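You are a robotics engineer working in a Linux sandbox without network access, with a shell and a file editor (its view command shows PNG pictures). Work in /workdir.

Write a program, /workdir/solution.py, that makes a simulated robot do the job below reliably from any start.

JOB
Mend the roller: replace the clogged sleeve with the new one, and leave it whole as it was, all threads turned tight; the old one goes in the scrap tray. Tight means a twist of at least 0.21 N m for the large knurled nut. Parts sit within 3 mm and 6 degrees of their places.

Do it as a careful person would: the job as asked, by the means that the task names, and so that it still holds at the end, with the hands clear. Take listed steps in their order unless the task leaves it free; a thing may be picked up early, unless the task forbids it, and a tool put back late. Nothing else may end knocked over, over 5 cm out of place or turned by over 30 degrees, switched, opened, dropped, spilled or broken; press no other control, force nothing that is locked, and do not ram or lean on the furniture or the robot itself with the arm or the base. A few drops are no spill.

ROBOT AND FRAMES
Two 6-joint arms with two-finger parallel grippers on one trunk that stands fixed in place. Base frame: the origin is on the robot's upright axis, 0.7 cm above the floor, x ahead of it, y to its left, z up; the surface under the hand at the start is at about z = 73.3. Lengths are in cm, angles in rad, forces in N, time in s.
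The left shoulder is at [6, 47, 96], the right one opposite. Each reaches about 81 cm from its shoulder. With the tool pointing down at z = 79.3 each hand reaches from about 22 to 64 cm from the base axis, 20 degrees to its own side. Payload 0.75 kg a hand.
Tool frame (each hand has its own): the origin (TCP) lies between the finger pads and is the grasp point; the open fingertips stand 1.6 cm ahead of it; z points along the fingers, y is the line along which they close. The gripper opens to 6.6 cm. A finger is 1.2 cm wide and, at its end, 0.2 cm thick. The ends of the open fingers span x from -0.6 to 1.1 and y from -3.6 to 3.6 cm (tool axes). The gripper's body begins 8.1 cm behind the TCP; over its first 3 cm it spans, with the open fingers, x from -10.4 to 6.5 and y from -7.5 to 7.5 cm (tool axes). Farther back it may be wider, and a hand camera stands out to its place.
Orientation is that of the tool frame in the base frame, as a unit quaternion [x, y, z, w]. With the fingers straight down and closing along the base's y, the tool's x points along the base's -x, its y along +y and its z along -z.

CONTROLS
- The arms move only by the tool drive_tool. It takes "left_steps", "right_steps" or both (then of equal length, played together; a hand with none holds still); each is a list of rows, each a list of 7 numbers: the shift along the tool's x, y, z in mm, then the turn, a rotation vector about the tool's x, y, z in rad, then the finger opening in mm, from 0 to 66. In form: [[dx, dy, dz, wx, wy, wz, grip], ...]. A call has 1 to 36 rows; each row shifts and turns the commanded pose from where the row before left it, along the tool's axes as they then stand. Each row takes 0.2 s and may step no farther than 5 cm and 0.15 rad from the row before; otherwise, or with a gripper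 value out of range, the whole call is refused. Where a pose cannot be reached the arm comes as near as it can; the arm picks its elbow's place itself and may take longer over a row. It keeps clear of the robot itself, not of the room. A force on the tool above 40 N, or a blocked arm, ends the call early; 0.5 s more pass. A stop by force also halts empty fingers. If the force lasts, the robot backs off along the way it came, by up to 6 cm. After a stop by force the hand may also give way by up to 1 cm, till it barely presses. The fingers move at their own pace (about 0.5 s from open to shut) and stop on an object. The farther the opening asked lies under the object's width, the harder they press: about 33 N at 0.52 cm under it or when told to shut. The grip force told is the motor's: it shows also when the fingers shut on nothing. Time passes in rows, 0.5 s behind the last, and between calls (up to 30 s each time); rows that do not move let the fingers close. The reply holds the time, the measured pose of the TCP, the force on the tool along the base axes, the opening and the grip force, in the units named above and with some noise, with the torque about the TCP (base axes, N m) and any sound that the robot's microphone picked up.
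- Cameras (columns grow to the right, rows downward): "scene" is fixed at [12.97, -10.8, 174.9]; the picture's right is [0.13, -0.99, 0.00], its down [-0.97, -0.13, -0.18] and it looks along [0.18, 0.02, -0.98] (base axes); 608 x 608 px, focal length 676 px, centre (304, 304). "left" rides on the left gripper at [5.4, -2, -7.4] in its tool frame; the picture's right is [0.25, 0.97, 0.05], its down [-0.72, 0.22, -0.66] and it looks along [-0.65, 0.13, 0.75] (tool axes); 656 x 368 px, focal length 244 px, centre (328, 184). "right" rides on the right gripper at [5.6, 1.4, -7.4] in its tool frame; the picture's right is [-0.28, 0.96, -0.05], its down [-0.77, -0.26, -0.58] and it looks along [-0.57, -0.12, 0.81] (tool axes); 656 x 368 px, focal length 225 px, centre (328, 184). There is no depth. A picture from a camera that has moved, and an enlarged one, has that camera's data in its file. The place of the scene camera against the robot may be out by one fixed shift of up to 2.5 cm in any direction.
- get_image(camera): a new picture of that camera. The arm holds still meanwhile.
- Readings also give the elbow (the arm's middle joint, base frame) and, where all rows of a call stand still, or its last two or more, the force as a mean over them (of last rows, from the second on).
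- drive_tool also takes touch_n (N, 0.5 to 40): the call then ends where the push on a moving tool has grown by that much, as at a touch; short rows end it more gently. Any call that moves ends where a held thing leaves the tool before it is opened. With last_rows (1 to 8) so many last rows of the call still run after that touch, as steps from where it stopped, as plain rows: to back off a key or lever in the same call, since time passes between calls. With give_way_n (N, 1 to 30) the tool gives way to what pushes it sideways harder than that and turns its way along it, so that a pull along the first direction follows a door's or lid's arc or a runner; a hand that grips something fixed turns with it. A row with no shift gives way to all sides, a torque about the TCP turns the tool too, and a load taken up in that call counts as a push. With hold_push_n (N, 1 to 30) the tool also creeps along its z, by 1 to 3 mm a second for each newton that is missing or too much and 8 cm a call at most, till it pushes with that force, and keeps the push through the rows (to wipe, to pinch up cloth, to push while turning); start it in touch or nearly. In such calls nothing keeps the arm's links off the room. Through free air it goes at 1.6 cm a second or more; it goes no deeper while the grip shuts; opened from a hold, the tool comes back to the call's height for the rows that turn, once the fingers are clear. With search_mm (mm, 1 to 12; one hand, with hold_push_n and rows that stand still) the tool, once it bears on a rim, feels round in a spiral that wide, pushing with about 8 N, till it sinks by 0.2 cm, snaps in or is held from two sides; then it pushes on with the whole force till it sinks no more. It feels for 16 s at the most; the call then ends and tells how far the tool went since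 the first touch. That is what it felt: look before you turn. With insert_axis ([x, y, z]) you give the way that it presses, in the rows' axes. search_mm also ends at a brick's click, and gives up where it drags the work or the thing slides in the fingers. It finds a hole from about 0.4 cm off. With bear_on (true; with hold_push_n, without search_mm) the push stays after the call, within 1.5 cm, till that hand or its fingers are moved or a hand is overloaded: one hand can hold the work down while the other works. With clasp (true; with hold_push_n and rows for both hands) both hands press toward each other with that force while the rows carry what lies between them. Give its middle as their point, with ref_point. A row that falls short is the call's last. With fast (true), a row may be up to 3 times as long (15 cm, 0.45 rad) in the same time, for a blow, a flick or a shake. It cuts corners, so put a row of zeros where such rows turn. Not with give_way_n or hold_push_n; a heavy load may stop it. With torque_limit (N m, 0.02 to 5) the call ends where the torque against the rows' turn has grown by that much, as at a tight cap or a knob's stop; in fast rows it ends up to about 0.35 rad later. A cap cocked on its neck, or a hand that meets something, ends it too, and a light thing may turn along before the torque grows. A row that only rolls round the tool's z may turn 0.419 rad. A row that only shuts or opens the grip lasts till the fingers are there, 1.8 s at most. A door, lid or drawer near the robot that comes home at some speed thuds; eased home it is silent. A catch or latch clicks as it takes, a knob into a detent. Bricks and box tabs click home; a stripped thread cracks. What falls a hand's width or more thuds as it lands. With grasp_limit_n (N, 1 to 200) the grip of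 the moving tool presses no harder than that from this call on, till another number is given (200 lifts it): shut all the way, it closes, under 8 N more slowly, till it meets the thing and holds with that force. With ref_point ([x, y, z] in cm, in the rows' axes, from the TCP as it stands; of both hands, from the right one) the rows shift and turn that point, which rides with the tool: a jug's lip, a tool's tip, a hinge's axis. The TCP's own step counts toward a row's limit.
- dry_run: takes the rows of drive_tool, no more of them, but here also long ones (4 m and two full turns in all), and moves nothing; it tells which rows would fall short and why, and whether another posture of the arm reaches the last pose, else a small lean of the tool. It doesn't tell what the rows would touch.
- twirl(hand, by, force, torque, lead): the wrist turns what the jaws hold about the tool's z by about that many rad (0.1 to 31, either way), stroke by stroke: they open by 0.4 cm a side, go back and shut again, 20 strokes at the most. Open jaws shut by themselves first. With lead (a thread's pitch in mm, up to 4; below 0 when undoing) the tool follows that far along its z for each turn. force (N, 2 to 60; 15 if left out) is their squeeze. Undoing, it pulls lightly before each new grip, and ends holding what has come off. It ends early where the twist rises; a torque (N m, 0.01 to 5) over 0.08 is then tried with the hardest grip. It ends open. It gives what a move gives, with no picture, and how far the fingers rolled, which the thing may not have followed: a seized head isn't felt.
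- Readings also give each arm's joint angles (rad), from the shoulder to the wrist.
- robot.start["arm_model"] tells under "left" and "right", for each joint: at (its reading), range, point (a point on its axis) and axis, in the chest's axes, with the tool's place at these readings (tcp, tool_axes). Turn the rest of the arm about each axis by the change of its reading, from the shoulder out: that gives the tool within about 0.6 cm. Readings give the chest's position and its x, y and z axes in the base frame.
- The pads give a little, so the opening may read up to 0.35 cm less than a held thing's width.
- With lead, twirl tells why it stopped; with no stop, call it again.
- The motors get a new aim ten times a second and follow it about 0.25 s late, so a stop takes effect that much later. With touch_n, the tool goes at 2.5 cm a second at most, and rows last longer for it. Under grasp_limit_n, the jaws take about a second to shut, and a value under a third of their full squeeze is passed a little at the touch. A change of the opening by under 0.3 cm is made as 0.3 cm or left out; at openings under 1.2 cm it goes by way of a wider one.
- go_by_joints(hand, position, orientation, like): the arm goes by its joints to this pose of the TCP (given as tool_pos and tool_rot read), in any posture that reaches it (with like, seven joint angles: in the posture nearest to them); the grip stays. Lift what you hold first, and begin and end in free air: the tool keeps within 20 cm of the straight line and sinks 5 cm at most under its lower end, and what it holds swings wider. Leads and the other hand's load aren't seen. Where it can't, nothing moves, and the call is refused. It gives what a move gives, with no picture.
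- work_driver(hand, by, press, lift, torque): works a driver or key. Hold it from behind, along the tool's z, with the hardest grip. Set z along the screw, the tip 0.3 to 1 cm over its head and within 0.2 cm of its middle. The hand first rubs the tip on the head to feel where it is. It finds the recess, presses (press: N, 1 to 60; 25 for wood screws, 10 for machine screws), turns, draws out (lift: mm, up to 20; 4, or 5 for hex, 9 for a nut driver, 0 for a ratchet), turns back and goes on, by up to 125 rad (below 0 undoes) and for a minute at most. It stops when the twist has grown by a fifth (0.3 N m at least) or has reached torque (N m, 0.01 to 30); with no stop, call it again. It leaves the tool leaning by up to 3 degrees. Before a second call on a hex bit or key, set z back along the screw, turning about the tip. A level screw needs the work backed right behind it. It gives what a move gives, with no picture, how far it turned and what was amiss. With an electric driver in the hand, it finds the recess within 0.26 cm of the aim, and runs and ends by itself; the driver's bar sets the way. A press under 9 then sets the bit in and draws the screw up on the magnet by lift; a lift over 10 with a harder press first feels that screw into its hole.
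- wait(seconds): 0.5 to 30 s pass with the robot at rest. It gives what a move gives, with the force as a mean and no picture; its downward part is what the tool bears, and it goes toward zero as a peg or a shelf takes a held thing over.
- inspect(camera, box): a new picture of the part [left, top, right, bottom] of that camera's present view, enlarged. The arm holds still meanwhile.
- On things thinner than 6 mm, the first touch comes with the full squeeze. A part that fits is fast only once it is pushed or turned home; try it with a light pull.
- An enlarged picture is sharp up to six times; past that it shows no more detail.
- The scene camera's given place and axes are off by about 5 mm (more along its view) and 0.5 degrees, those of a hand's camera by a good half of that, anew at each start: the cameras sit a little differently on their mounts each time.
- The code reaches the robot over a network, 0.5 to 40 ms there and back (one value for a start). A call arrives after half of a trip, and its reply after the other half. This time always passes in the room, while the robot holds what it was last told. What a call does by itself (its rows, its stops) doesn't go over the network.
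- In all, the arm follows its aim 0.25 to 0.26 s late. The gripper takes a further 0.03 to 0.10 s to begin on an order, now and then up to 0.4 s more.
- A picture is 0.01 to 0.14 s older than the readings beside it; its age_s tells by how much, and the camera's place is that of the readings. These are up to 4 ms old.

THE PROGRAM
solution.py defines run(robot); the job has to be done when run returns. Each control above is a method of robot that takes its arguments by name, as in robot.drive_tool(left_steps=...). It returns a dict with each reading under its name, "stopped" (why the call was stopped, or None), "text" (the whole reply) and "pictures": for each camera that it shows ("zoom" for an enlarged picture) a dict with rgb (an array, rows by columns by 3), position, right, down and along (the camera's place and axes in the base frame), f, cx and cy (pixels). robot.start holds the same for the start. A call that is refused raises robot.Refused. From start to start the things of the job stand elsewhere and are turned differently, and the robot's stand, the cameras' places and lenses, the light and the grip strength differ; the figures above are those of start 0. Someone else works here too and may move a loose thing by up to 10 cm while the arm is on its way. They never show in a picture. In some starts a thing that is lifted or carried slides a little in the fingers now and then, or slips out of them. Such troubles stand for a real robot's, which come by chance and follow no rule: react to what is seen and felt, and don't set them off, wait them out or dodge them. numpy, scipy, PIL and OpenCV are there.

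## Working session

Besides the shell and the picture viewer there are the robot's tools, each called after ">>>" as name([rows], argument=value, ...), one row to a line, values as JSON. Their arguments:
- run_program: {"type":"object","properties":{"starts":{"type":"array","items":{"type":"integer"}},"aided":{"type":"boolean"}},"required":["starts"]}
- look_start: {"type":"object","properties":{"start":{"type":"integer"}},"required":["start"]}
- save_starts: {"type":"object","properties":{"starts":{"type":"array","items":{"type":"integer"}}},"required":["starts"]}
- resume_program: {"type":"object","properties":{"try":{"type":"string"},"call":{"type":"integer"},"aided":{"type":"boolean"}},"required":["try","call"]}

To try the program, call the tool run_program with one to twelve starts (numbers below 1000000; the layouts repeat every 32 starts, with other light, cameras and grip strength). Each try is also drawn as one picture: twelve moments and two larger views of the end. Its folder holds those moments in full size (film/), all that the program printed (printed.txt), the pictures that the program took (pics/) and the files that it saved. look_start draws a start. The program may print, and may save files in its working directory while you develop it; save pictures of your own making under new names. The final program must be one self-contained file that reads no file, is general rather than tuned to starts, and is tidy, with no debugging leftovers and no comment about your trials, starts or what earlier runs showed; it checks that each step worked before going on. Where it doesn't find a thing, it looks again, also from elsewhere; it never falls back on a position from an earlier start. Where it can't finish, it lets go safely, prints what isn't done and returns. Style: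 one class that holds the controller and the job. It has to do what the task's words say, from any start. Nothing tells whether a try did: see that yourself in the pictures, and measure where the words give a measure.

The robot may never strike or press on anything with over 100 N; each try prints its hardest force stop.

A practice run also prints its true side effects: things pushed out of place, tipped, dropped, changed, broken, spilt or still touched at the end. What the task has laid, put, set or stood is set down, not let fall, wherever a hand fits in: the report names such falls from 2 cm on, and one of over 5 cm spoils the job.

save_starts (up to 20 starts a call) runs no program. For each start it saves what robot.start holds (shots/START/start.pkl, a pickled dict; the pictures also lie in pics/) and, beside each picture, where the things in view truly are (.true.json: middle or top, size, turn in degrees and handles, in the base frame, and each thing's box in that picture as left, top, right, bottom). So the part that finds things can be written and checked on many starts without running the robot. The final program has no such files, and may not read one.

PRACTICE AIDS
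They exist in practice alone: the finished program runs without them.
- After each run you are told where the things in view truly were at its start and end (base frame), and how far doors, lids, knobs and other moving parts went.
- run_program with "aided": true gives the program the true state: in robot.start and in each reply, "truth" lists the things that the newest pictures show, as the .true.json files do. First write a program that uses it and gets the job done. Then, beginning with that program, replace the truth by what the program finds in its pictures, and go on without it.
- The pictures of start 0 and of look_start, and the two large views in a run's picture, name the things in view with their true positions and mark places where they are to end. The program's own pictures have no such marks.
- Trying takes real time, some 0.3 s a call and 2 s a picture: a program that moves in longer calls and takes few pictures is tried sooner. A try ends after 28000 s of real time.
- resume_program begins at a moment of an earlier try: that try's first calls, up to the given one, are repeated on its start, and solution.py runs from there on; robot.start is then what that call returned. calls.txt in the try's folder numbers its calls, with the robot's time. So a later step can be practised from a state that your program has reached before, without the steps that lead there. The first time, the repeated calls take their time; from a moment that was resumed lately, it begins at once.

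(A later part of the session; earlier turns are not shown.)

View /workdir/dev/m.png

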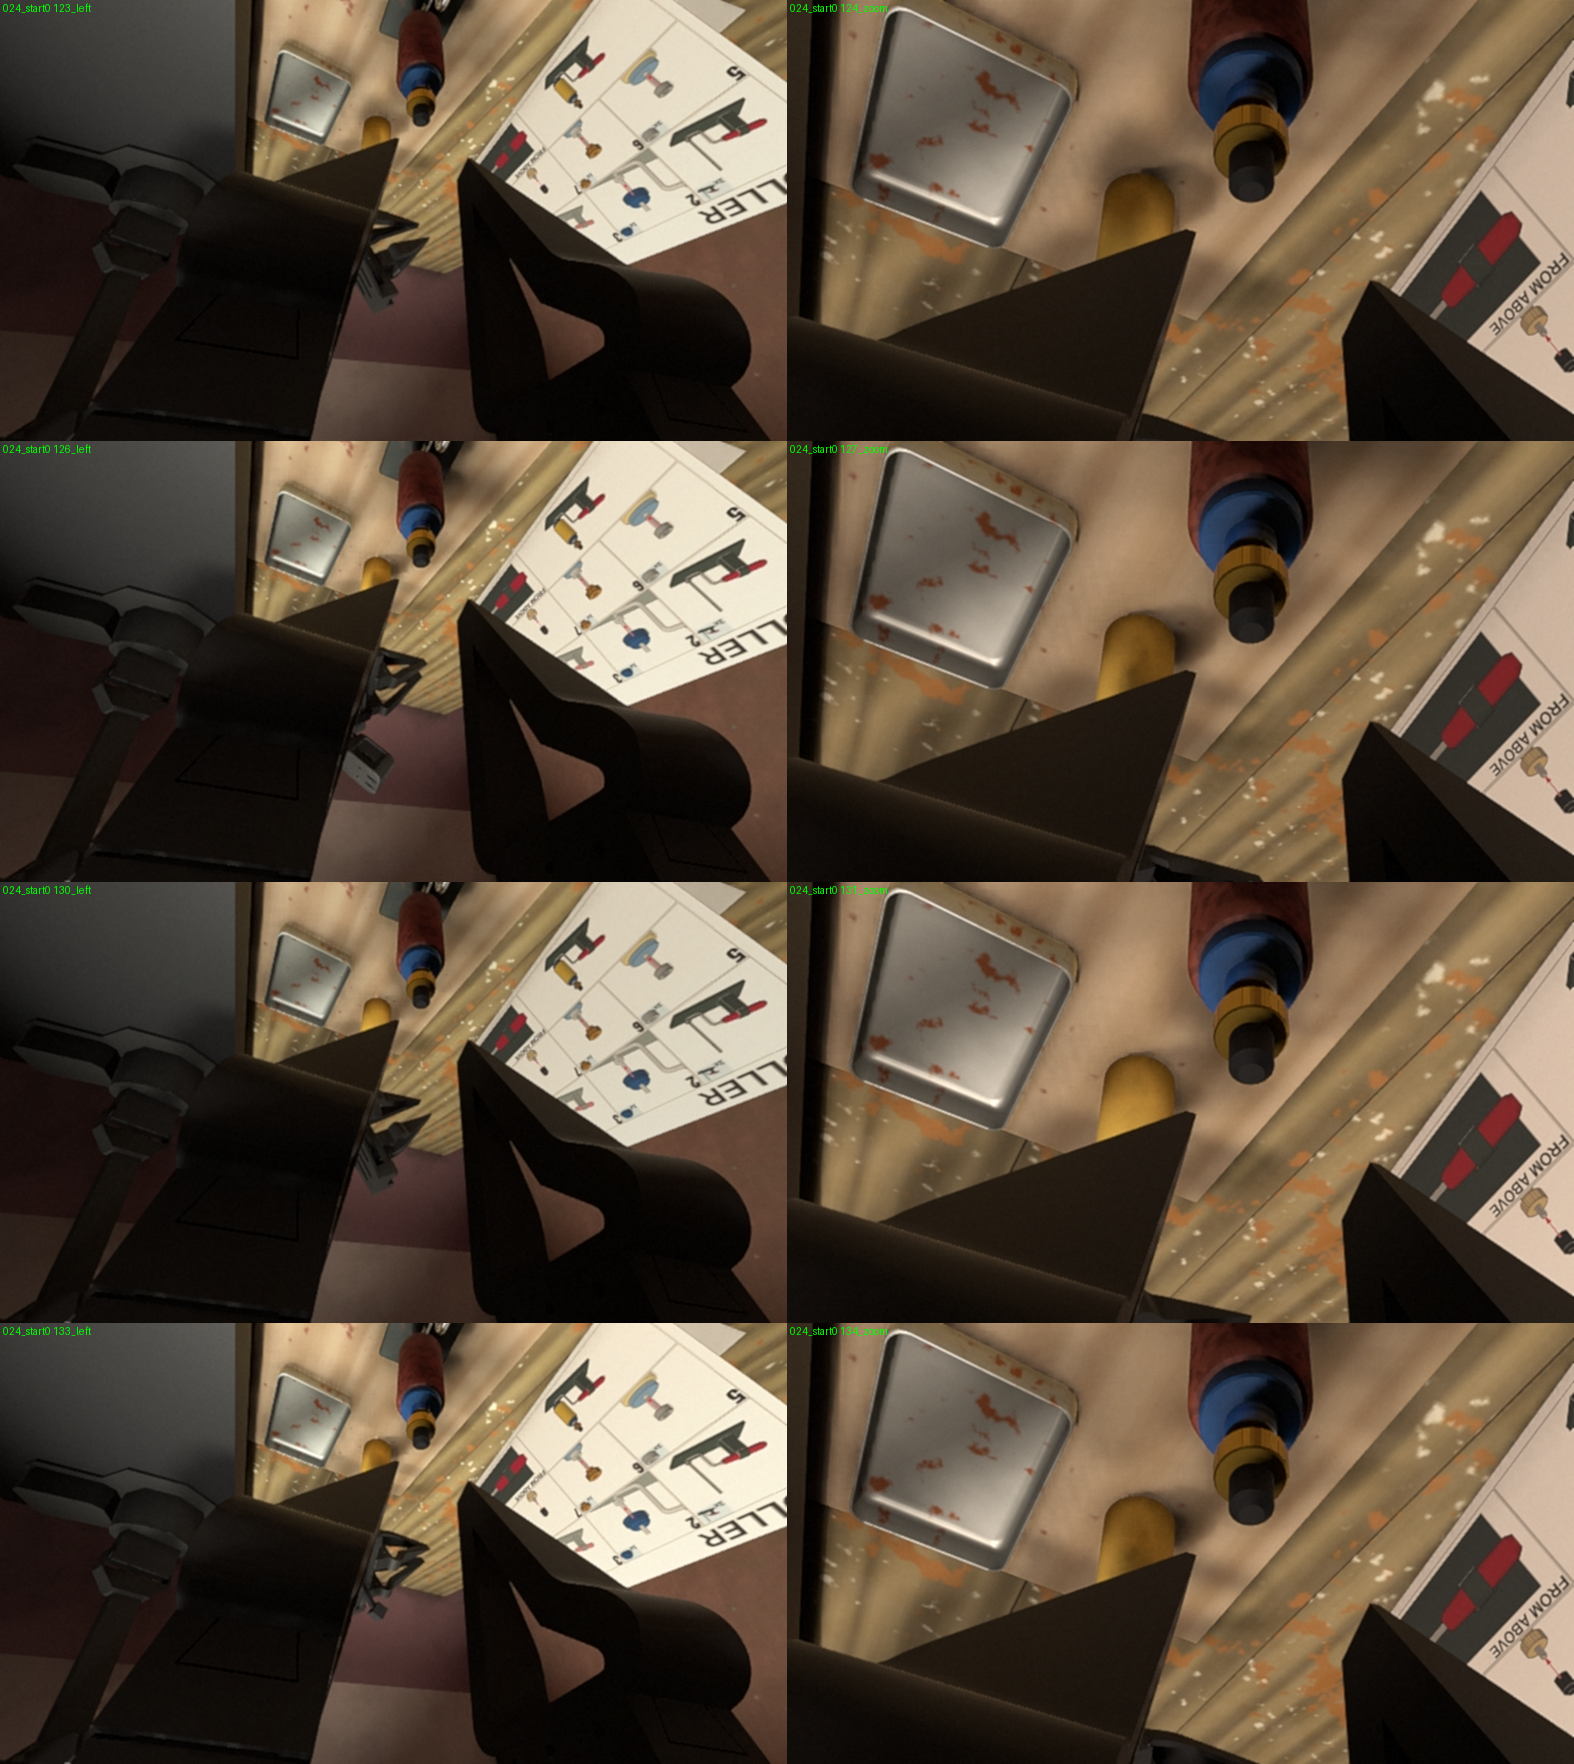

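```bash
cd /workdir && ls && ls src dev runs | head -150 && cat src/00_head.py src/10_arm.py
```

```text
dev
pics
runs
shots
solution.py
src
start0
dev:
__pycache__
an1.py
an2.py
an3.py
an4.py
an5.py
build.sh
exp010.py
fing.py
free.py
free2.py
free_021_start0.pkl
free_021_start1.pkl
free_022_start12.pkl
free_022_start15.pkl
free_022_start16.pkl
free_022_start24.pkl
free_022_start26.pkl
free_022_start29.pkl
free_022_start4.pkl
free_022_start9.pkl
head.py
head2.py
head3.py
j1.py
j2.py
lib.py
m.png
m_009_start11.pkl
m_009_start2.pkl
m_009_start4.pkl
mont.py
o.sh
off.py
reach.py
rec.py
reg.py
reg0.py
scenes0.png
scenes12.png
scenes18.png
scenes6.png
summ.py
summ.txt
tr.py

runs:
002_start1
005_start5
006_start0
007_start0
007_start8
008_start4
009_start11
009_start2
009_start4
010_start4
011_start4
012_start4
013_start4
014_start4
015_start4
016_start4
017_start4
018_start4
019_start4
020_start4
021_start0
021_start1
022_start12
022_start15
022_start16
022_start24
022_start26
022_start29
022_start4
022_start9
023_start0
023_start12
023_start16
024_start0
024_start34
024_start38
024_start61

src:
00_head.py
10_arm.py
30_camera.py
35_edges.py
40_survey.py
"""Replace the clogged sleeve of a paint roller with the new one. Lengths in cm, angles in rad."""
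from itertools import combinations, product
from types import SimpleNamespace

import cv2
import numpy as np
from scipy.optimize import least_squares
from scipy.spatial.transform import Rotation

UP = np.array([0.0, 0.0, 1.0])
JOINTS = [0, 1, 3, 4, 5, 6]
# Hull of one finger in tool axes, y counted from its pad.
FINGER = np.array([[-0.6, 0, 1.6], [0.6, 0, 1.6], [-0.6, 0.25, 1.6], [0.6, 0.25, 1.6],
                   [-1.9, 0, -7.2], [2.4, 0, -6.5], [-1.9, 4.3, -7.2], [2.6, 4.3, -6.3]])
BOARD_THICKNESS = 0.9
MAP_CORNER, MAP_SHAPE, MAP_CELL = np.array([12.0, -57.0]), (440, 760), 0.15


def turn(vector):
    return Rotation.from_rotvec(vector).as_matrix()


def turn_vector(matrix):
    return Rotation.from_matrix(matrix).as_rotvec()


def about(axis, angle):
    """Rotation matrices about one coordinate axis, for one angle or many."""
    i, j = (axis + 1) % 3, (axis + 2) % 3
    matrix = np.zeros(np.shape(angle) + (3, 3))
    matrix[..., axis, axis] = 1
    matrix[..., i, i] = matrix[..., j, j] = np.cos(angle)
    matrix[..., j, i] = np.sin(angle)
    matrix[..., i, j] = -matrix[..., j, i]
    return matrix


def attitude(heading, lean=0.0, roll=0.0):
    """Tool axes with the fingers pointing down and swung out by lean toward heading."""
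    return about(2, heading) @ about(1, np.pi - np.asarray(lean)) @ about(2, roll)


def length(vector):
    return np.linalg.norm(vector, axis=-1)


def unit(vector):
    return vector / np.maximum(length(vector), 1e-9)[..., None]


def wrap(angle):
    return (angle + np.pi) % (2 * np.pi) - np.pi


def project(view, points):
    local = (points - view.place) @ view.axes
    return view.centre + view.focal * local[..., :2] / np.maximum(local[..., 2:], 1e-3)


def rays(view, pixels):
    flat = (pixels - view.centre) / view.focal
    return np.concatenate([flat, np.ones_like(flat[..., :1])], -1) @ view.axes.T


def ground(view, pixels, height):
    """Where the pixels' rays meet a level plane."""
    ray = rays(view, pixels)
    return view.place + ray * ((height - view.place[2]) / np.minimum(ray[..., 2], -1e-3))[..., None]


class RollerMender:
    """Controller of both arms and the repair job."""

    def __init__(self, robot):
        self.robot = robot
        self.arms = [self.make_arm(name) for name in ("left", "right")]
        self.read(robot.start)
        self.random = np.random.default_rng(0)
        self.table = 73.8

    # ------------------------------------------------------------------ kinematics

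    def make_arm(self, name):
        model = self.robot.start["arm_model"][name]
        point = np.array(model["point"])
        hand = np.sign(model["axis"][0][2])
        upper = point[3] - point[1]
        outward = np.cross(model["axis"][1], UP)
        arm = SimpleNamespace(
            name=name, sign=np.array([hand, 1, 1, hand, 1, hand]), side=-hand,
            shoulder=point[1] + self.robot.start["chest position"],
            upper=length(upper), fore=length(point[5] - point[3]), tool=length(model["tcp"] - point[5]),
            crook=np.arctan2(upper @ outward, upper[2]) - model["at"][1],
            limits=np.array(model["range"])[JOINTS], offset=np.zeros(6), mount_error=np.zeros(6),
            lag=np.zeros((2, 6)), opening=66.0, load=None)
        position, axes = self.forward(arm, np.array(model["at"])[JOINTS] * arm.sign)
        place, camera = self.camera_pose(self.robot.start["pictures"][name])
        arm.mount = axes.T @ (place - position), axes.T @ camera
        return arm

    @staticmethod
    def forward(arm, q):
        """TCP position and tool axes for joint angles (one set or many)."""
        waist = about(2, q[..., 0])
        fore = waist @ about(1, q[..., 1] + q[..., 2])
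        axes = fore @ about(2, q[..., 3]) @ about(1, q[..., 4]) @ about(2, q[..., 5])
        upper = waist @ about(1, q[..., 1] + arm.crook)
        return arm.shoulder + arm.upper * upper[..., 2] + arm.fore * fore[..., 2] + arm.tool * axes[..., 2], axes

    @staticmethod
    def inverse(arm, position, axes):
        """Joint angles with the elbow up; a pose out of reach gives a straight elbow."""
        wrist = position - arm.tool * axes[..., 2] - arm.shoulder
        waist = np.arctan2(wrist[..., 1], wrist[..., 0])
        cosine = (length(wrist) ** 2 - arm.upper ** 2 - arm.fore ** 2) / (2 * arm.upper * arm.fore)
        bend = np.arccos(np.clip(cosine, -1, 1))
        rise = np.arctan2(length(wrist[..., :2]), wrist[..., 2])
        rise -= np.arctan2(arm.fore * np.sin(bend), arm.upper + arm.fore * np.cos(bend))
        rest = about(1, -rise - bend) @ about(2, -waist) @ axes
        twist = wrap(2 * np.arctan2(rest[..., 1, 2], rest[..., 0, 2])) / 2
        rest = about(2, -twist) @ rest
        return np.stack([waist, rise - arm.crook, bend + arm.crook, twist,
                         np.arctan2(rest[..., 0, 2], rest[..., 2, 2]),
                         np.arctan2(rest[..., 1, 0], rest[..., 1, 1])], -1)

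    @staticmethod
    def heading(arm, point):
        return np.arctan2(point[..., 1] - arm.shoulder[1], point[..., 0] - arm.shoulder[0])

    def pose(self, arm):
        """The true pose of the tool: the motors' readings plus the calibrated joint offsets."""
        return self.forward(arm, arm.q + arm.offset)

    def read(self, reply):
        for arm in self.arms:
            q = np.array(reply[arm.name + "_joint angles"])[JOINTS] * arm.sign
            near = self.forward(arm, q + 1e-4 * np.eye(7, 6))[0]
            slopes = (near[:6] - near[6]).T / 1e-4
            miss = reply[arm.name + "_tool_pos"] - near[6]  # the position is told more finely than the angles
            arm.q = q + slopes.T @ np.linalg.solve(slopes @ slopes.T + 9 * np.eye(3), miss)
            arm.force = np.array(reply[arm.name + "_wrist_force"])
            arm.torque = np.array(reply[arm.name + "_torque"])
            arm.width = reply[arm.name + "_gripper_width"]
            arm.squeeze = reply[arm.name + "_finger_force"]
        return reply

    def hop(self, arm, q):
        """Go to true joint angles by the joints."""
        motors = q - arm.offset
        position, axes = self.forward(arm, motors)
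        self.read(self.robot.go_by_joints(
            hand=arm.name, position=position.tolist(), orientation=Rotation.from_matrix(axes).as_quat().tolist(),
            like=np.insert(motors * arm.sign, 2, 0.0).tolist()))
        arm.sent, arm.aim = (position, axes), q
```

```bash
cd /workdir && cat src/30_camera.py src/35_edges.py src/40_survey.py
```

```text
    # ------------------------------------------------------------------ cameras

    @staticmethod
    def camera_pose(picture):
        axes = np.array([picture["right"], picture["down"], picture["along"]]).T
        return np.array(picture["position"], float), Rotation.from_matrix(axes).as_matrix()

    def snap(self, arm, box=None):
        """Take a picture with a hand's camera, enlarged if a box is given."""
        if box is None:
            reply = self.robot.get_image(camera=arm.name)
        else:
            reply = self.robot.inspect(camera=arm.name, box=[float(edge) for edge in box])
        return self.make_view(arm, next(iter(reply["pictures"].values())))

    def make_view(self, arm, picture):
        place, camera = self.camera_pose(picture)
        axes = camera @ arm.mount[1].T
        view = SimpleNamespace(
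            arm=arm, q=self.inverse(arm, place - axes @ arm.mount[0], axes), width=arm.width,
            rgb=np.ascontiguousarray(picture["rgb"], np.uint8), focal=picture["f"],
            centre=np.array([picture["cx"], picture["cy"]]) - 0.5)
        self.locate_views([view])
        return view

    def locate_views(self, views):
        """Give the views their true camera poses according to the present calibration."""
        for arm in self.arms:
            own = [view for view in views if view.arm is arm]
            if own:
                camera = turn(arm.mount_error[3:]) @ arm.mount[1]
                poses = self.forward(arm, np.array([view.q for view in own]) + arm.offset)
                for view, position, axes in zip(own, *poses):
                    view.tool = position, axes
                    view.place = position + axes @ (arm.mount[0] + arm.mount_error[:3])
                    view.axes = axes @ camera

    @staticmethod
    def finger_points(width):
        """Hull corners of both fingers in tool axes."""
        return (FINGER + [0, width / 2, 0]) * np.array([[[1, 1, 1]], [[1, -1, 1]]])

    def open_pixels(self, view, margin):
        """Mask of the pixels that lie more than margin (rad) clear of the fingers."""
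        mask = np.ones(view.rgb.shape[:2], np.uint8)
        for finger in self.finger_points(view.width):
            outline = cv2.convexHull(project(view, view.tool[0] + finger @ view.tool[1].T).clip(-3e4, 3e4).astype(np.int32))
            cv2.fillConvexPoly(mask, outline, 0)
            cv2.polylines(mask, [outline], True, 0, int(2 * margin * view.focal) + 1)
        return mask

    @staticmethod
    def map_points(cells, height):
        """Base frame points of map cells given as (column, row)."""
        return np.concatenate([MAP_CORNER + MAP_CELL * cells[..., ::-1], np.full_like(cells[..., :1], height)], -1)

    def from_above(self, view, height):
        """The picture laid onto a level plane, and the mask of the cells that it shows well."""
        points = self.map_points(np.dstack(np.indices(MAP_SHAPE, float)[::-1]), height)
        pixels = project(view, points).clip(-9, 9999).astype(np.float32)
        shown = cv2.remap(self.open_pixels(view, 0.04), pixels, None, cv2.INTER_NEAREST)
        shown[length(points - view.place) > 1.9 * (view.place[2] - height)] = 0
        return cv2.remap(view.rgb, pixels, None, cv2.INTER_CUBIC), shown

    # ------------------------------------------------------------------ fitting outlines to pictures

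    def edge_profiles(self, view, pixels, tangents, steps):
        """Edge strength (0..1) on 25 places across each outline point, steps pixels apart."""
        normals = tangents[:, ::-1] * [1, -1]
        step = float(np.median(steps))
        gap = max(1.0, step)
        level = cv2.GaussianBlur(np.log(view.rgb + np.float32(14)), (0, 0), 0.6 * gap)
        line = pixels[:, None] + np.arange(-12, 13)[:, None] * (normals * steps[:, None])[:, None]
        slope = 0
        for along, across in product((-3, -1.5, 0, 1.5, 3), (-1, 1)):
            at = line + gap * (along * tangents + across * normals)[:, None]
            slope += across * cv2.remap(level, at.astype(np.float32), None, cv2.INTER_LINEAR,
                                        borderMode=cv2.BORDER_REPLICATE) / 5
        strength = length(slope)
        return strength / (strength + 0.1 + 0.5 * strength.max(1, keepdims=True))

    def outline_samples(self, view, outline, values, spread, reach, masked):
        """Edge profiles across the visible outline, and how each value shifts the outline along them."""
        points, tangents, seen = outline(values, view)
        pixels = project(view, points)
        depth = (points - view.place) @ view.axes[:, 2]
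        seen = seen & (depth > 2) & np.all((pixels > 3) & (pixels < np.array(view.rgb.shape[1::-1]) - 4), 1)
        if masked:
            seen[seen] = self.open_pixels(view, 0.02)[tuple(pixels[seen].astype(int).T[::-1])] > 0
        if not seen.any():
            return np.zeros((0, 25)), np.zeros((0, len(values)))
        tangents = unit(project(view, points + 0.01 * tangents) - pixels)[seen]
        steps = np.maximum(reach * view.focal / depth[seen] / 12, 0.25)
        moved = [(project(view, outline(values + change, view)[0]) - pixels)[seen] for change in np.diag(spread) * 0.01]
        slopes = 100 * np.sum(np.array(moved) * tangents[:, ::-1] * [1, -1], -1).T / steps[:, None]
        return self.edge_profiles(view, pixels[seen], tangents, steps), slopes

    def fit_outline(self, views, outline, values, spread, reaches, masked=True):
        """Move the values, each by about its spread at most, till the outline lies on the pictures' edges.

        outline(values, view) gives points, tangents and which points are in sight; reaches are the widths of
        the search, from wide to narrow. Returns the values and the share of the outline that lies on edges.
        """
        start, spread = np.array(values, float), np.array(spread, float)
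        moved, share = np.zeros(len(start)), 0.0
        for reach in reaches:
            profiles, slopes = map(np.concatenate, zip(*(
                self.outline_samples(view, outline, start + moved * spread, spread, reach, masked) for view in views)))
            if len(profiles) < 15:
                return start, 0.0
            rows = np.arange(len(profiles))
            merit = np.pad(profiles - profiles.mean(1, keepdims=True), ((0, 0), (1, 1)))
            few = rows[::1 + len(rows) // 600]
            shape = np.linalg.cholesky(np.linalg.inv(slopes.T @ slopes / (16 * len(rows)) + np.eye(len(start))))
            best = np.zeros(len(start))
            for width in (1.0, 0.6, 0.3, 0.15):
                tried = np.vstack([best, best + width * self.random.normal(size=(900, len(start))) @ shape.T])
                places = np.rint(tried @ slopes[few].T + 13).astype(int).clip(0, 26)
                best = tried[np.argmax(merit[few, places].mean(1) - 0.003 * length(moved + tried) ** 2)]
            before, middle, after = profiles[:, :-2], profiles[:, 1:-1], profiles[:, 2:]
            peaks = np.arange(-11, 12) + 0.5 * (before - after) / np.minimum(before + after - 2 * middle, -1e-6)
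            peaks[(middle <= before) | (middle < after) | (middle < 0.3)] = 99
            for _ in range(6):
                nearest = np.abs(peaks - (slopes @ best)[:, None]).argmin(1)
                miss = peaks[rows, nearest] - slopes @ best
                weighted = slopes.T * middle[rows, nearest] * np.clip(1 - (miss / 3) ** 2, 0, 1) ** 2
                best = best + np.linalg.solve(weighted @ slopes + 2 * np.eye(len(start)),
                                              weighted @ miss - 2 * (moved + best))
            moved, share = moved + best, np.mean(np.abs(miss) < 2.5)
        return start + moved * spread, share

    # ------------------------------------------------------------------ survey and calibration

    def rest_pose(self, arm):
        return self.inverse(arm, arm.shoulder + [24, 4 * arm.side, 18], attitude(0.0))

    def survey(self):
        """Picture the bench from many postures of each arm."""
        stations = [(30, 22, 0.0, 0.0, 0.0), (31, 20, 0.9, 0.45, 1.0), (23, 10, -1.0, 0.45, -1.5),
                    (27, 0, 0.0, 0.1, 1.4), (28, 8, -0.4, 0.7, 2.3), (34, 10, 0.0, 0.2, -0.6),
                    (44, 22, 0.0, 0.1, -1.5), (40, 16, 0.5, 0.7, -2.4)]
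        views = []
        for arm in self.arms:
            self.hop(arm, self.rest_pose(arm))
        for arm in self.arms:
            for x, y, swing, lean, roll in stations:
                position = np.array([x, y * arm.side, self.table + 32])
                axes = attitude(self.heading(arm, position) - swing * arm.side, lean, -roll * arm.side)
                self.hop(arm, self.inverse(arm, position, axes))
                views.append(self.snap(arm))
            self.hop(arm, self.rest_pose(arm))
        return views

    def texture(self, view):
        """Fine detail of the bench from above, freed of light and shade, and where it is valid."""
        picture, shown = self.from_above(view, self.table)
        level, weight = np.log(picture + np.float32(15)), shown.astype(np.float32)
        fine, broad = (cv2.GaussianBlur(level * weight[..., None], (0, 0), sigma)
                       / (cv2.GaussianBlur(weight, (0, 0), sigma)[..., None] + 1e-6) for sigma in (1.1, 4.0))
        detail = 128 + 127 * np.tanh(6 * (fine - broad) * weight[..., None])
        return detail.astype(np.uint8), cv2.erode(shown, np.ones((15, 15), np.uint8), borderValue=0)

    def coarse_matches(self, views):
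        sift = cv2.SIFT_create(500, contrastThreshold=0.03)
        found = []
        for view in views:
            detail, valid = self.texture(view)
            grey = cv2.cvtColor(detail, cv2.COLOR_RGB2GRAY)
            spots = {key.pt for key in sift.detect(grey, valid)}
            keys, words = sift.compute(grey, [cv2.KeyPoint(x, y, 5.0, 0.0) for x, y in spots])
            found.append((np.array([key.pt for key in keys]), words))
        for (i, (here, words)), (j, (there, others)) in combinations(enumerate(found), 2):
            if min(len(here), len(there)) < 10:
                continue
            alike = (unit(words) @ unit(others).T) * (length(here[:, None] - there) < 12 / MAP_CELL)
            best = alike.argmax(1)
            keep = (alike.argmax(0)[best] == np.arange(len(here))) & (alike.max(1) > 0.85)
            if keep.sum() >= 8:
                here, there = here[keep], there[best[keep]]
                agree = cv2.estimateAffine2D(here, there, ransacReprojThreshold=5)[1][:, 0] > 0
                if agree.sum() >= 8:
                    yield i, j, here[agree], there[agree]

    def fine_matches(self, views):
        found = []
        for view in views:
            detail, valid = self.texture(view)
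            grey = cv2.cvtColor(detail, cv2.COLOR_RGB2GRAY)
            corners = cv2.goodFeaturesToTrack(grey, 500, 0.004, 9, mask=valid, blockSize=9)
            found.append((detail, valid, np.zeros((0, 2), np.float32) if corners is None else corners[:, 0]))
        for (i, (detail, _, here)), (j, (other, valid, _)) in combinations(enumerate(found), 2):
            here = here[valid[here[:, 1].astype(int), here[:, 0].astype(int)] > 0]
            if len(here):
                there, followed, _ = cv2.calcOpticalFlowPyrLK(detail, other, here, None, winSize=(17, 17), maxLevel=1)
                keep = [k for k in np.flatnonzero((followed[:, 0] > 0) & (length(here - there) < 9))
                        if cv2.matchTemplate(cv2.getRectSubPix(detail, (17, 17), here[k].tolist()),
                                             cv2.getRectSubPix(other, (17, 17), there[k].tolist()),
                                             cv2.TM_CCOEFF_NORMED)[0, 0] > 0.8]
                yield i, j, here[keep].astype(float), there[keep].astype(float)

    def adjust(self, views, matches, tolerances):
        """Fit joint offsets, camera mounts and the bench's height so that matched spots coincide."""
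        owners, pixels = [], []
        for i, j, here, there in matches:
            owners.append(np.tile([i, j], (len(here), 1)))
            pixels.append(np.stack([(project(views[k], self.map_points(cells, self.table)) - views[k].centre)
                                    / views[k].focal for k, cells in ((i, here), (j, there))], 1))
        if not owners:
            return 0
        owners, pixels = np.concatenate(owners), np.concatenate(pixels)
        sights = np.concatenate([pixels, np.ones_like(pixels[..., :1])], -1)
        spread = np.r_[np.tile([0.03, 0.01, 0.01, 0.06, 0.06, 0.06, 0.3, 0.3, 0.3, 0.006, 0.006, 0.006], 2), 1.5]
        prior = np.r_[np.zeros(24), self.table]

        def gaps(values):
            for arm, own in zip(self.arms, values[:24].reshape(2, 12)):
                arm.offset, arm.mount_error = own[:6].copy(), own[6:].copy()
            self.table = values[24]
            self.locate_views(views)
            places = np.array([view.place for view in views])[owners]
            ray = np.einsum("nkij,nkj->nki", np.array([view.axes for view in views])[owners], sights)
            slope = ray[..., :2] / ray[..., 2:]
            on_table = np.diff(places[..., :2] + slope * (self.table - places[..., 2:]), axis=1)[:, 0]
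            on_board = on_table + BOARD_THICKNESS * (slope[:, 1] - slope[:, 0])
            return np.where(1.3 * length(on_board)[:, None] < length(on_table)[:, None], on_board, on_table)

        def residuals(values, tolerance):
            gap = gaps(values) / tolerance
            return np.r_[(gap / np.sqrt(1 + length(gap) ** 2)[:, None]).ravel(), 0.7 * (values - prior) / spread]

        values = np.concatenate([np.r_[arm.offset, arm.mount_error] for arm in self.arms] + [[self.table]])
        for tolerance in tolerances:
            values = least_squares(residuals, values, x_scale=spread, max_nfev=15, ftol=1e-4, args=(tolerance,)).x
        gap = length(gaps(values))
        self.dbg = (len(gap), (gap < 0.1).sum(), (gap < 0.3).sum(), np.median(gap[gap < .3]).round(3))
        return np.bincount(owners[gap < 0.12].ravel(), minlength=len(views))

    def calibrate(self, views):
        self.adjust(views, list(self.coarse_matches(views)), (4.0, 1.5, 0.5, 0.25))
        self.adjust(views, list(self.fine_matches(views)), (0.4, 0.15))
        return self.adjust(views, list(self.fine_matches(views)), (0.12,))
```

```bash
cd /workdir && cat dev/build.sh dev/rec.py dev/off.py dev/j1.py dev/j2.py dev/fing.py; cat dev/free2.py
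```

```text
cd /workdir; cat src/*.py > solution.py
if [ -n "$1" ]; then printf "\nimport sys;sys.path.insert(0,'/workdir/dev')\nfrom rec import *\ndef run(robot): harness(robot,job)\n" >> solution.py; cat $1 >> solution.py; fi
import sys,pickle,time,traceback,numpy as np
np.set_printoptions(precision=2,suppress=True,linewidth=200)
class Rec:
    """wraps the robot, logs calls"""
    def __init__(s,robot):
        s._r=robot;s.start=robot.start;s.Refused=robot.Refused;s.log=[('start',{},robot.start)];s.truth={};s.note(robot.start)
    def note(s,d):
        if 't' in d:s.t=d['t']
        for t in d.get('truth') or []:
            n=t['name']
            if n=='blue end disc' and t['tilt']<20 and 78.5<t['centre'][2]<82.5: n='lower disc'
            s.truth[n]=dict(t,at=len(s.log))
    def __getattr__(s,n):
        f=getattr(s._r,n)
        def g(**k):
            d=f(**k);s.log.append((n,k,d));s.note(d)
            ex=[l for l in d['text'].split('\n') if not l.startswith(('t:','left_','right_','chest','stops so far')) and 'joints allow' not in l]
            if ex and n not in('get_image','inspect'):print('      !',len(s.log)-1,d.get('t'),' | '.join(ex)[:260])
            return d
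        return g
    def save(s):
        out=[]
        for i,(n,k,d) in enumerate(s.log):
            d=dict(d)
            if i and d.get('pictures'): d['pictures']={c:{a:b for a,b in p.items() if a!='rgb'} for c,p in d['pictures'].items()}
            out.append((n,k,d))
        pickle.dump(out,open('log.pkl','wb'))
def harness(robot,job):
    so=sys.stdout;sys.stdout=open('out.txt','w',buffering=1);r=Rec(robot);t=time.time()
    try: job(r)
    except Exception: traceback.print_exc(file=sys.stdout);print('CRASH',file=so)
    finally: print('real %.0f s cpu %.0f'%(time.time()-t,time.process_time()));r.save();sys.stdout=so
def load(run):
    import glob,cv2
    d=glob.glob(f'/workdir/runs/{run}')[0]
    L=pickle.load(open(d+'/log.pkl','rb'))
    F=sorted([f for f in glob.glob(d+'/pics/*.png') if not f.split('/')[-1].startswith('000')],key=lambda f:int(f.split('/')[-1].split('_')[0]))
    P=[p for n,k,r in L[1:] for p in (r.get('pictures') or {}).values()]
    for p,f in zip(P[::-1],F[::-1]): p['rgb']=cv2.imread(f)[...,::-1].copy();p['file']=f
    return L
import pickle,types,glob,sys,time
sys.path.insert(0,'/workdir/dev')
from rec import load
exec(compile(''.join(open(f).read() for f in sorted(glob.glob('/workdir/src/*.py'))),'/workdir/solution.py','exec'))
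def truth(L,upto=None):
    T={}
    for n,k,d in L[:upto]:
        for t in d.get('truth') or []:
            nm=t['name']
            if nm=='blue end disc' and t['tilt']<20 and 78.5<t['centre'][2]<82.5: nm='lower disc'
            T[nm]=t
    return T
def views(run):
    L=load(run);m=RollerMender(types.SimpleNamespace(start=L[0][2]));V=[]
    for i,(n,k,d) in enumerate(L):
        if 'left_tool_pos' in d:m.read(d)
        if n in('get_image','inspect') and k['camera']!='scene':
            V.append(m.make_view(m.arms[k['camera']=='right'],next(iter(d['pictures'].values()))));V[-1].i=i;V[-1].zoom=n=='inspect'
    return m,V,L
def mont(ims,cols,fn='/workdir/dev/m.png',sc=1):
    h=max(i.shape[0] for i in ims);w=max(i.shape[1] for i in ims);W=np.zeros((h*-(-len(ims)//cols),w*cols,3),np.uint8)
    for k,i in enumerate(ims): W[h*(k//cols):,w*(k%cols):][:i.shape[0],:i.shape[1]]=i if i.ndim==3 else i[...,None]
    cv2.imwrite(fn,cv2.resize(W,None,fx=sc,fy=sc,interpolation=cv2.INTER_AREA)[...,::-1])
def gam(im,g=.55): return (255*(im/255.)**g).astype(np.uint8)
def job(r):
    m=RollerMender(r);V=m.survey()
    print([(n[:2],d.get('t')) for n,k,d in r.log])
    for v in V: print(v.q,ground(v,np.array([328,110.]),74))
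def job(r):
    m=RollerMender(r)
    for a in m.arms: m.hop(a,m.rest_pose(a))
    for a in m.arms:
        for z,g,rolls in((81,66,np.linspace(-2.75,2.75,8)),(88,25,np.linspace(2.75,-2.75,8))):
            m.read(r.drive_tool(**{a.name+'_steps':[[0,0,0,0,0,0,g]]*2}))
            for roll in rolls:
                p=np.array([40,a.side*52,z]);m.hop(a,m.inverse(a,p,attitude(m.heading(a,p),0,roll)));m.read(r.wait(seconds=.5));m.snap(a)
        m.hop(a,m.rest_pose(a))
    o=m.arms[0];p=np.array([32,8,112.]);m.hop(o,m.inverse(o,p,attitude(m.heading(o,p),.3,.4)))
    for roll in np.arange(-1.5,2)*np.pi/2+.6:
        p=np.array([45,-17,99.]);m.hop(a,m.inverse(a,p,attitude(.1,1.1,roll)));m.snap(o);m.snap(o,[200,40,456,184])
exec(open('dev/off.py').read())
def lines(g):
    return np.array([[[.6+g[0],.2,1.6],[1.6+g[1],2.6,-3.5]],[[-.6,g[2],1.6],[-1.5+g[3],g[2],-5]],[[-.6,g[4],1.6],[.6,g[4],1.6]]])
C=[]
for r in sorted(glob.glob('runs/02[12]*')):
    m,V,L=views(r[5:])
    for a in m.arms:
        W=[v for v in V if v.arm is a];v=W[0];v.rgb=np.mean([x.rgb for x in W],0).astype(np.uint8);C.append((r,v))
t=np.linspace(.08,.92,24)[:,None,None]
def ol(x,v):
    E=lines(x[4:])+[0,3.3+x[3],0];E=np.concatenate([E,E*[1,-1,1]]);P=(E[:,0]+t*(E[:,1]-E[:,0])).reshape(-1,3);D=np.tile(unit(E[:,1]-E[:,0]),(len(t),1))
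    return v.tool[0]+(P-x[:3])@v.tool[1].T,D@v.tool[1].T,np.ones(len(P),bool)
g=np.zeros(5);ims=[]
for it in range(3):
    X=[]
    for r,v in C:
        x,s=m.fit_outline([v],ol,np.r_[0,0,0,0,g],np.r_[.3,.3,.5,.001,np.array([.05,.2,.03,.3,.03])*(1,1,.001)[it]],(.9,.4,.15,.1),False);X.append(np.r_[x,s])
        if it==2:
            print(r,x[:4],'%.2f'%s);im=cv2.resize(gam(v.rgb),None,fx=2,fy=2)
            for p in project(v,ol(x,v)[0]):cv2.circle(im,tuple(np.rint(p*2+.5).astype(int)),1,(255,0,0),-1)
            ims.append(im[160:600,250:1050])
    X=np.array(X);g=np.median(X[:,4:9],0);print(X.mean(0),X.std(0),g)
mont(ims[:6],2)
exec(open('dev/off.py').read())
F=RollerMender.forward
def grav(q):
    a=types.SimpleNamespace(shoulder=np.zeros(3),upper=1.0,fore=.55,tool=.13,crook=.196)
    z=F(a,q+1e-4*np.eye(7,6))[0][:,2];return -(z[:6]-z[6])/1e-4
names=dict(off=6,he=6,gain=6,grav=6,back=6,gsign=6,base=5,link=3,quad=6,s5=2,axis=6)
sig=dict(off=.05,he=np.r_[[.4]*3,[.006]*3],gain=.02,grav=.05,back=.01,gsign=.01,base=np.r_[.5,.5,.5,.01,.01],link=.3,quad=.02,s5=.02,axis=.01)
def pose(arm,q,prev,th):
    g=grav(q);d=q-[-arm.side*.9,.2,1.4,0,1.3,0]
    qq=q+th['off']+th['gain']*d+th['grav']*g+th['back']*np.sign(q-prev)+th['gsign']*np.tanh(g*50)+th['quad']*d*d
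    qq[5]+=th['s5']@[np.sin(q[5]),np.cos(q[5])]
    a=types.SimpleNamespace(**vars(arm));a.upper+=th['link'][0];a.fore+=th['link'][1];a.tool+=th['link'][2]
    p,R=F(a,qq);B=turn(np.r_[th['base'][3:],0]);p=arm.shoulder+B@(p-arm.shoulder)+th['base'][:3];R=B@R
    R=turn(th['axis'][:3])@R
    return p+R@(arm.mount[0]+th['he'][:3]),R@turn(th['he'][3:])@arm.mount[1]
sets=[[],['gain'],['grav'],['back'],['gsign'],['base'],['link'],['s5'],['axis'],['gain','quad'],['gain','back'],['gain','grav'],['gain','base'],['back','grav'],['back','base'],list(names)[2:]]
print(sets)
for f in sorted(glob.glob('dev/free_*.pkl')):
    D=pickle.load(open(f,'rb'))
    def res(th): 
        o=[]
        for i in range(16):
            p,R=pose(D['arms'][i//8],D['q'][i],D['prev'][i],th[i//8]);o+=[p-D['P'][i],30*turn_vector(R@D['A'][i].T)]
        return np.concatenate(o)
    th=[{k:np.zeros(n) for k,n in names.items()} for a in range(2)]
    for t,a in zip(th,D['arms']):t['off']=a.offset.copy()
    r0=res(th);C={}
    for k,n in names.items():
        c=[]
        for a in range(2):
            for j in range(n):
                s=np.broadcast_to(sig[k],n)[j];th[a][k][j]+=s*.01;c.append((res(th)-r0)*100);th[a][k][j]-=s*.01
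        C[k]=np.array(c).T
    G=np.array([np.tile([1,0,0,0,0,0],16),np.tile([0,1,0,0,0,0],16),np.concatenate([np.r_[np.cross(UP,p)/30,UP] for p in D['P']])]).T*10
    out=[]
    for S in sets:
        B=np.hstack([C[k] for k in['off','he']+S]+[G]);H=D['H'];x=-np.linalg.solve(B.T@H@B+np.eye(B.shape[1]),B.T@H@r0);e=r0+B@x;out.append(int(e@H@e))
        if S==sys.argv[1:]:xx=x[24:-3]
    print(f[-11:-4],out,xx.round(1) if sys.argv[1:] else '')
```

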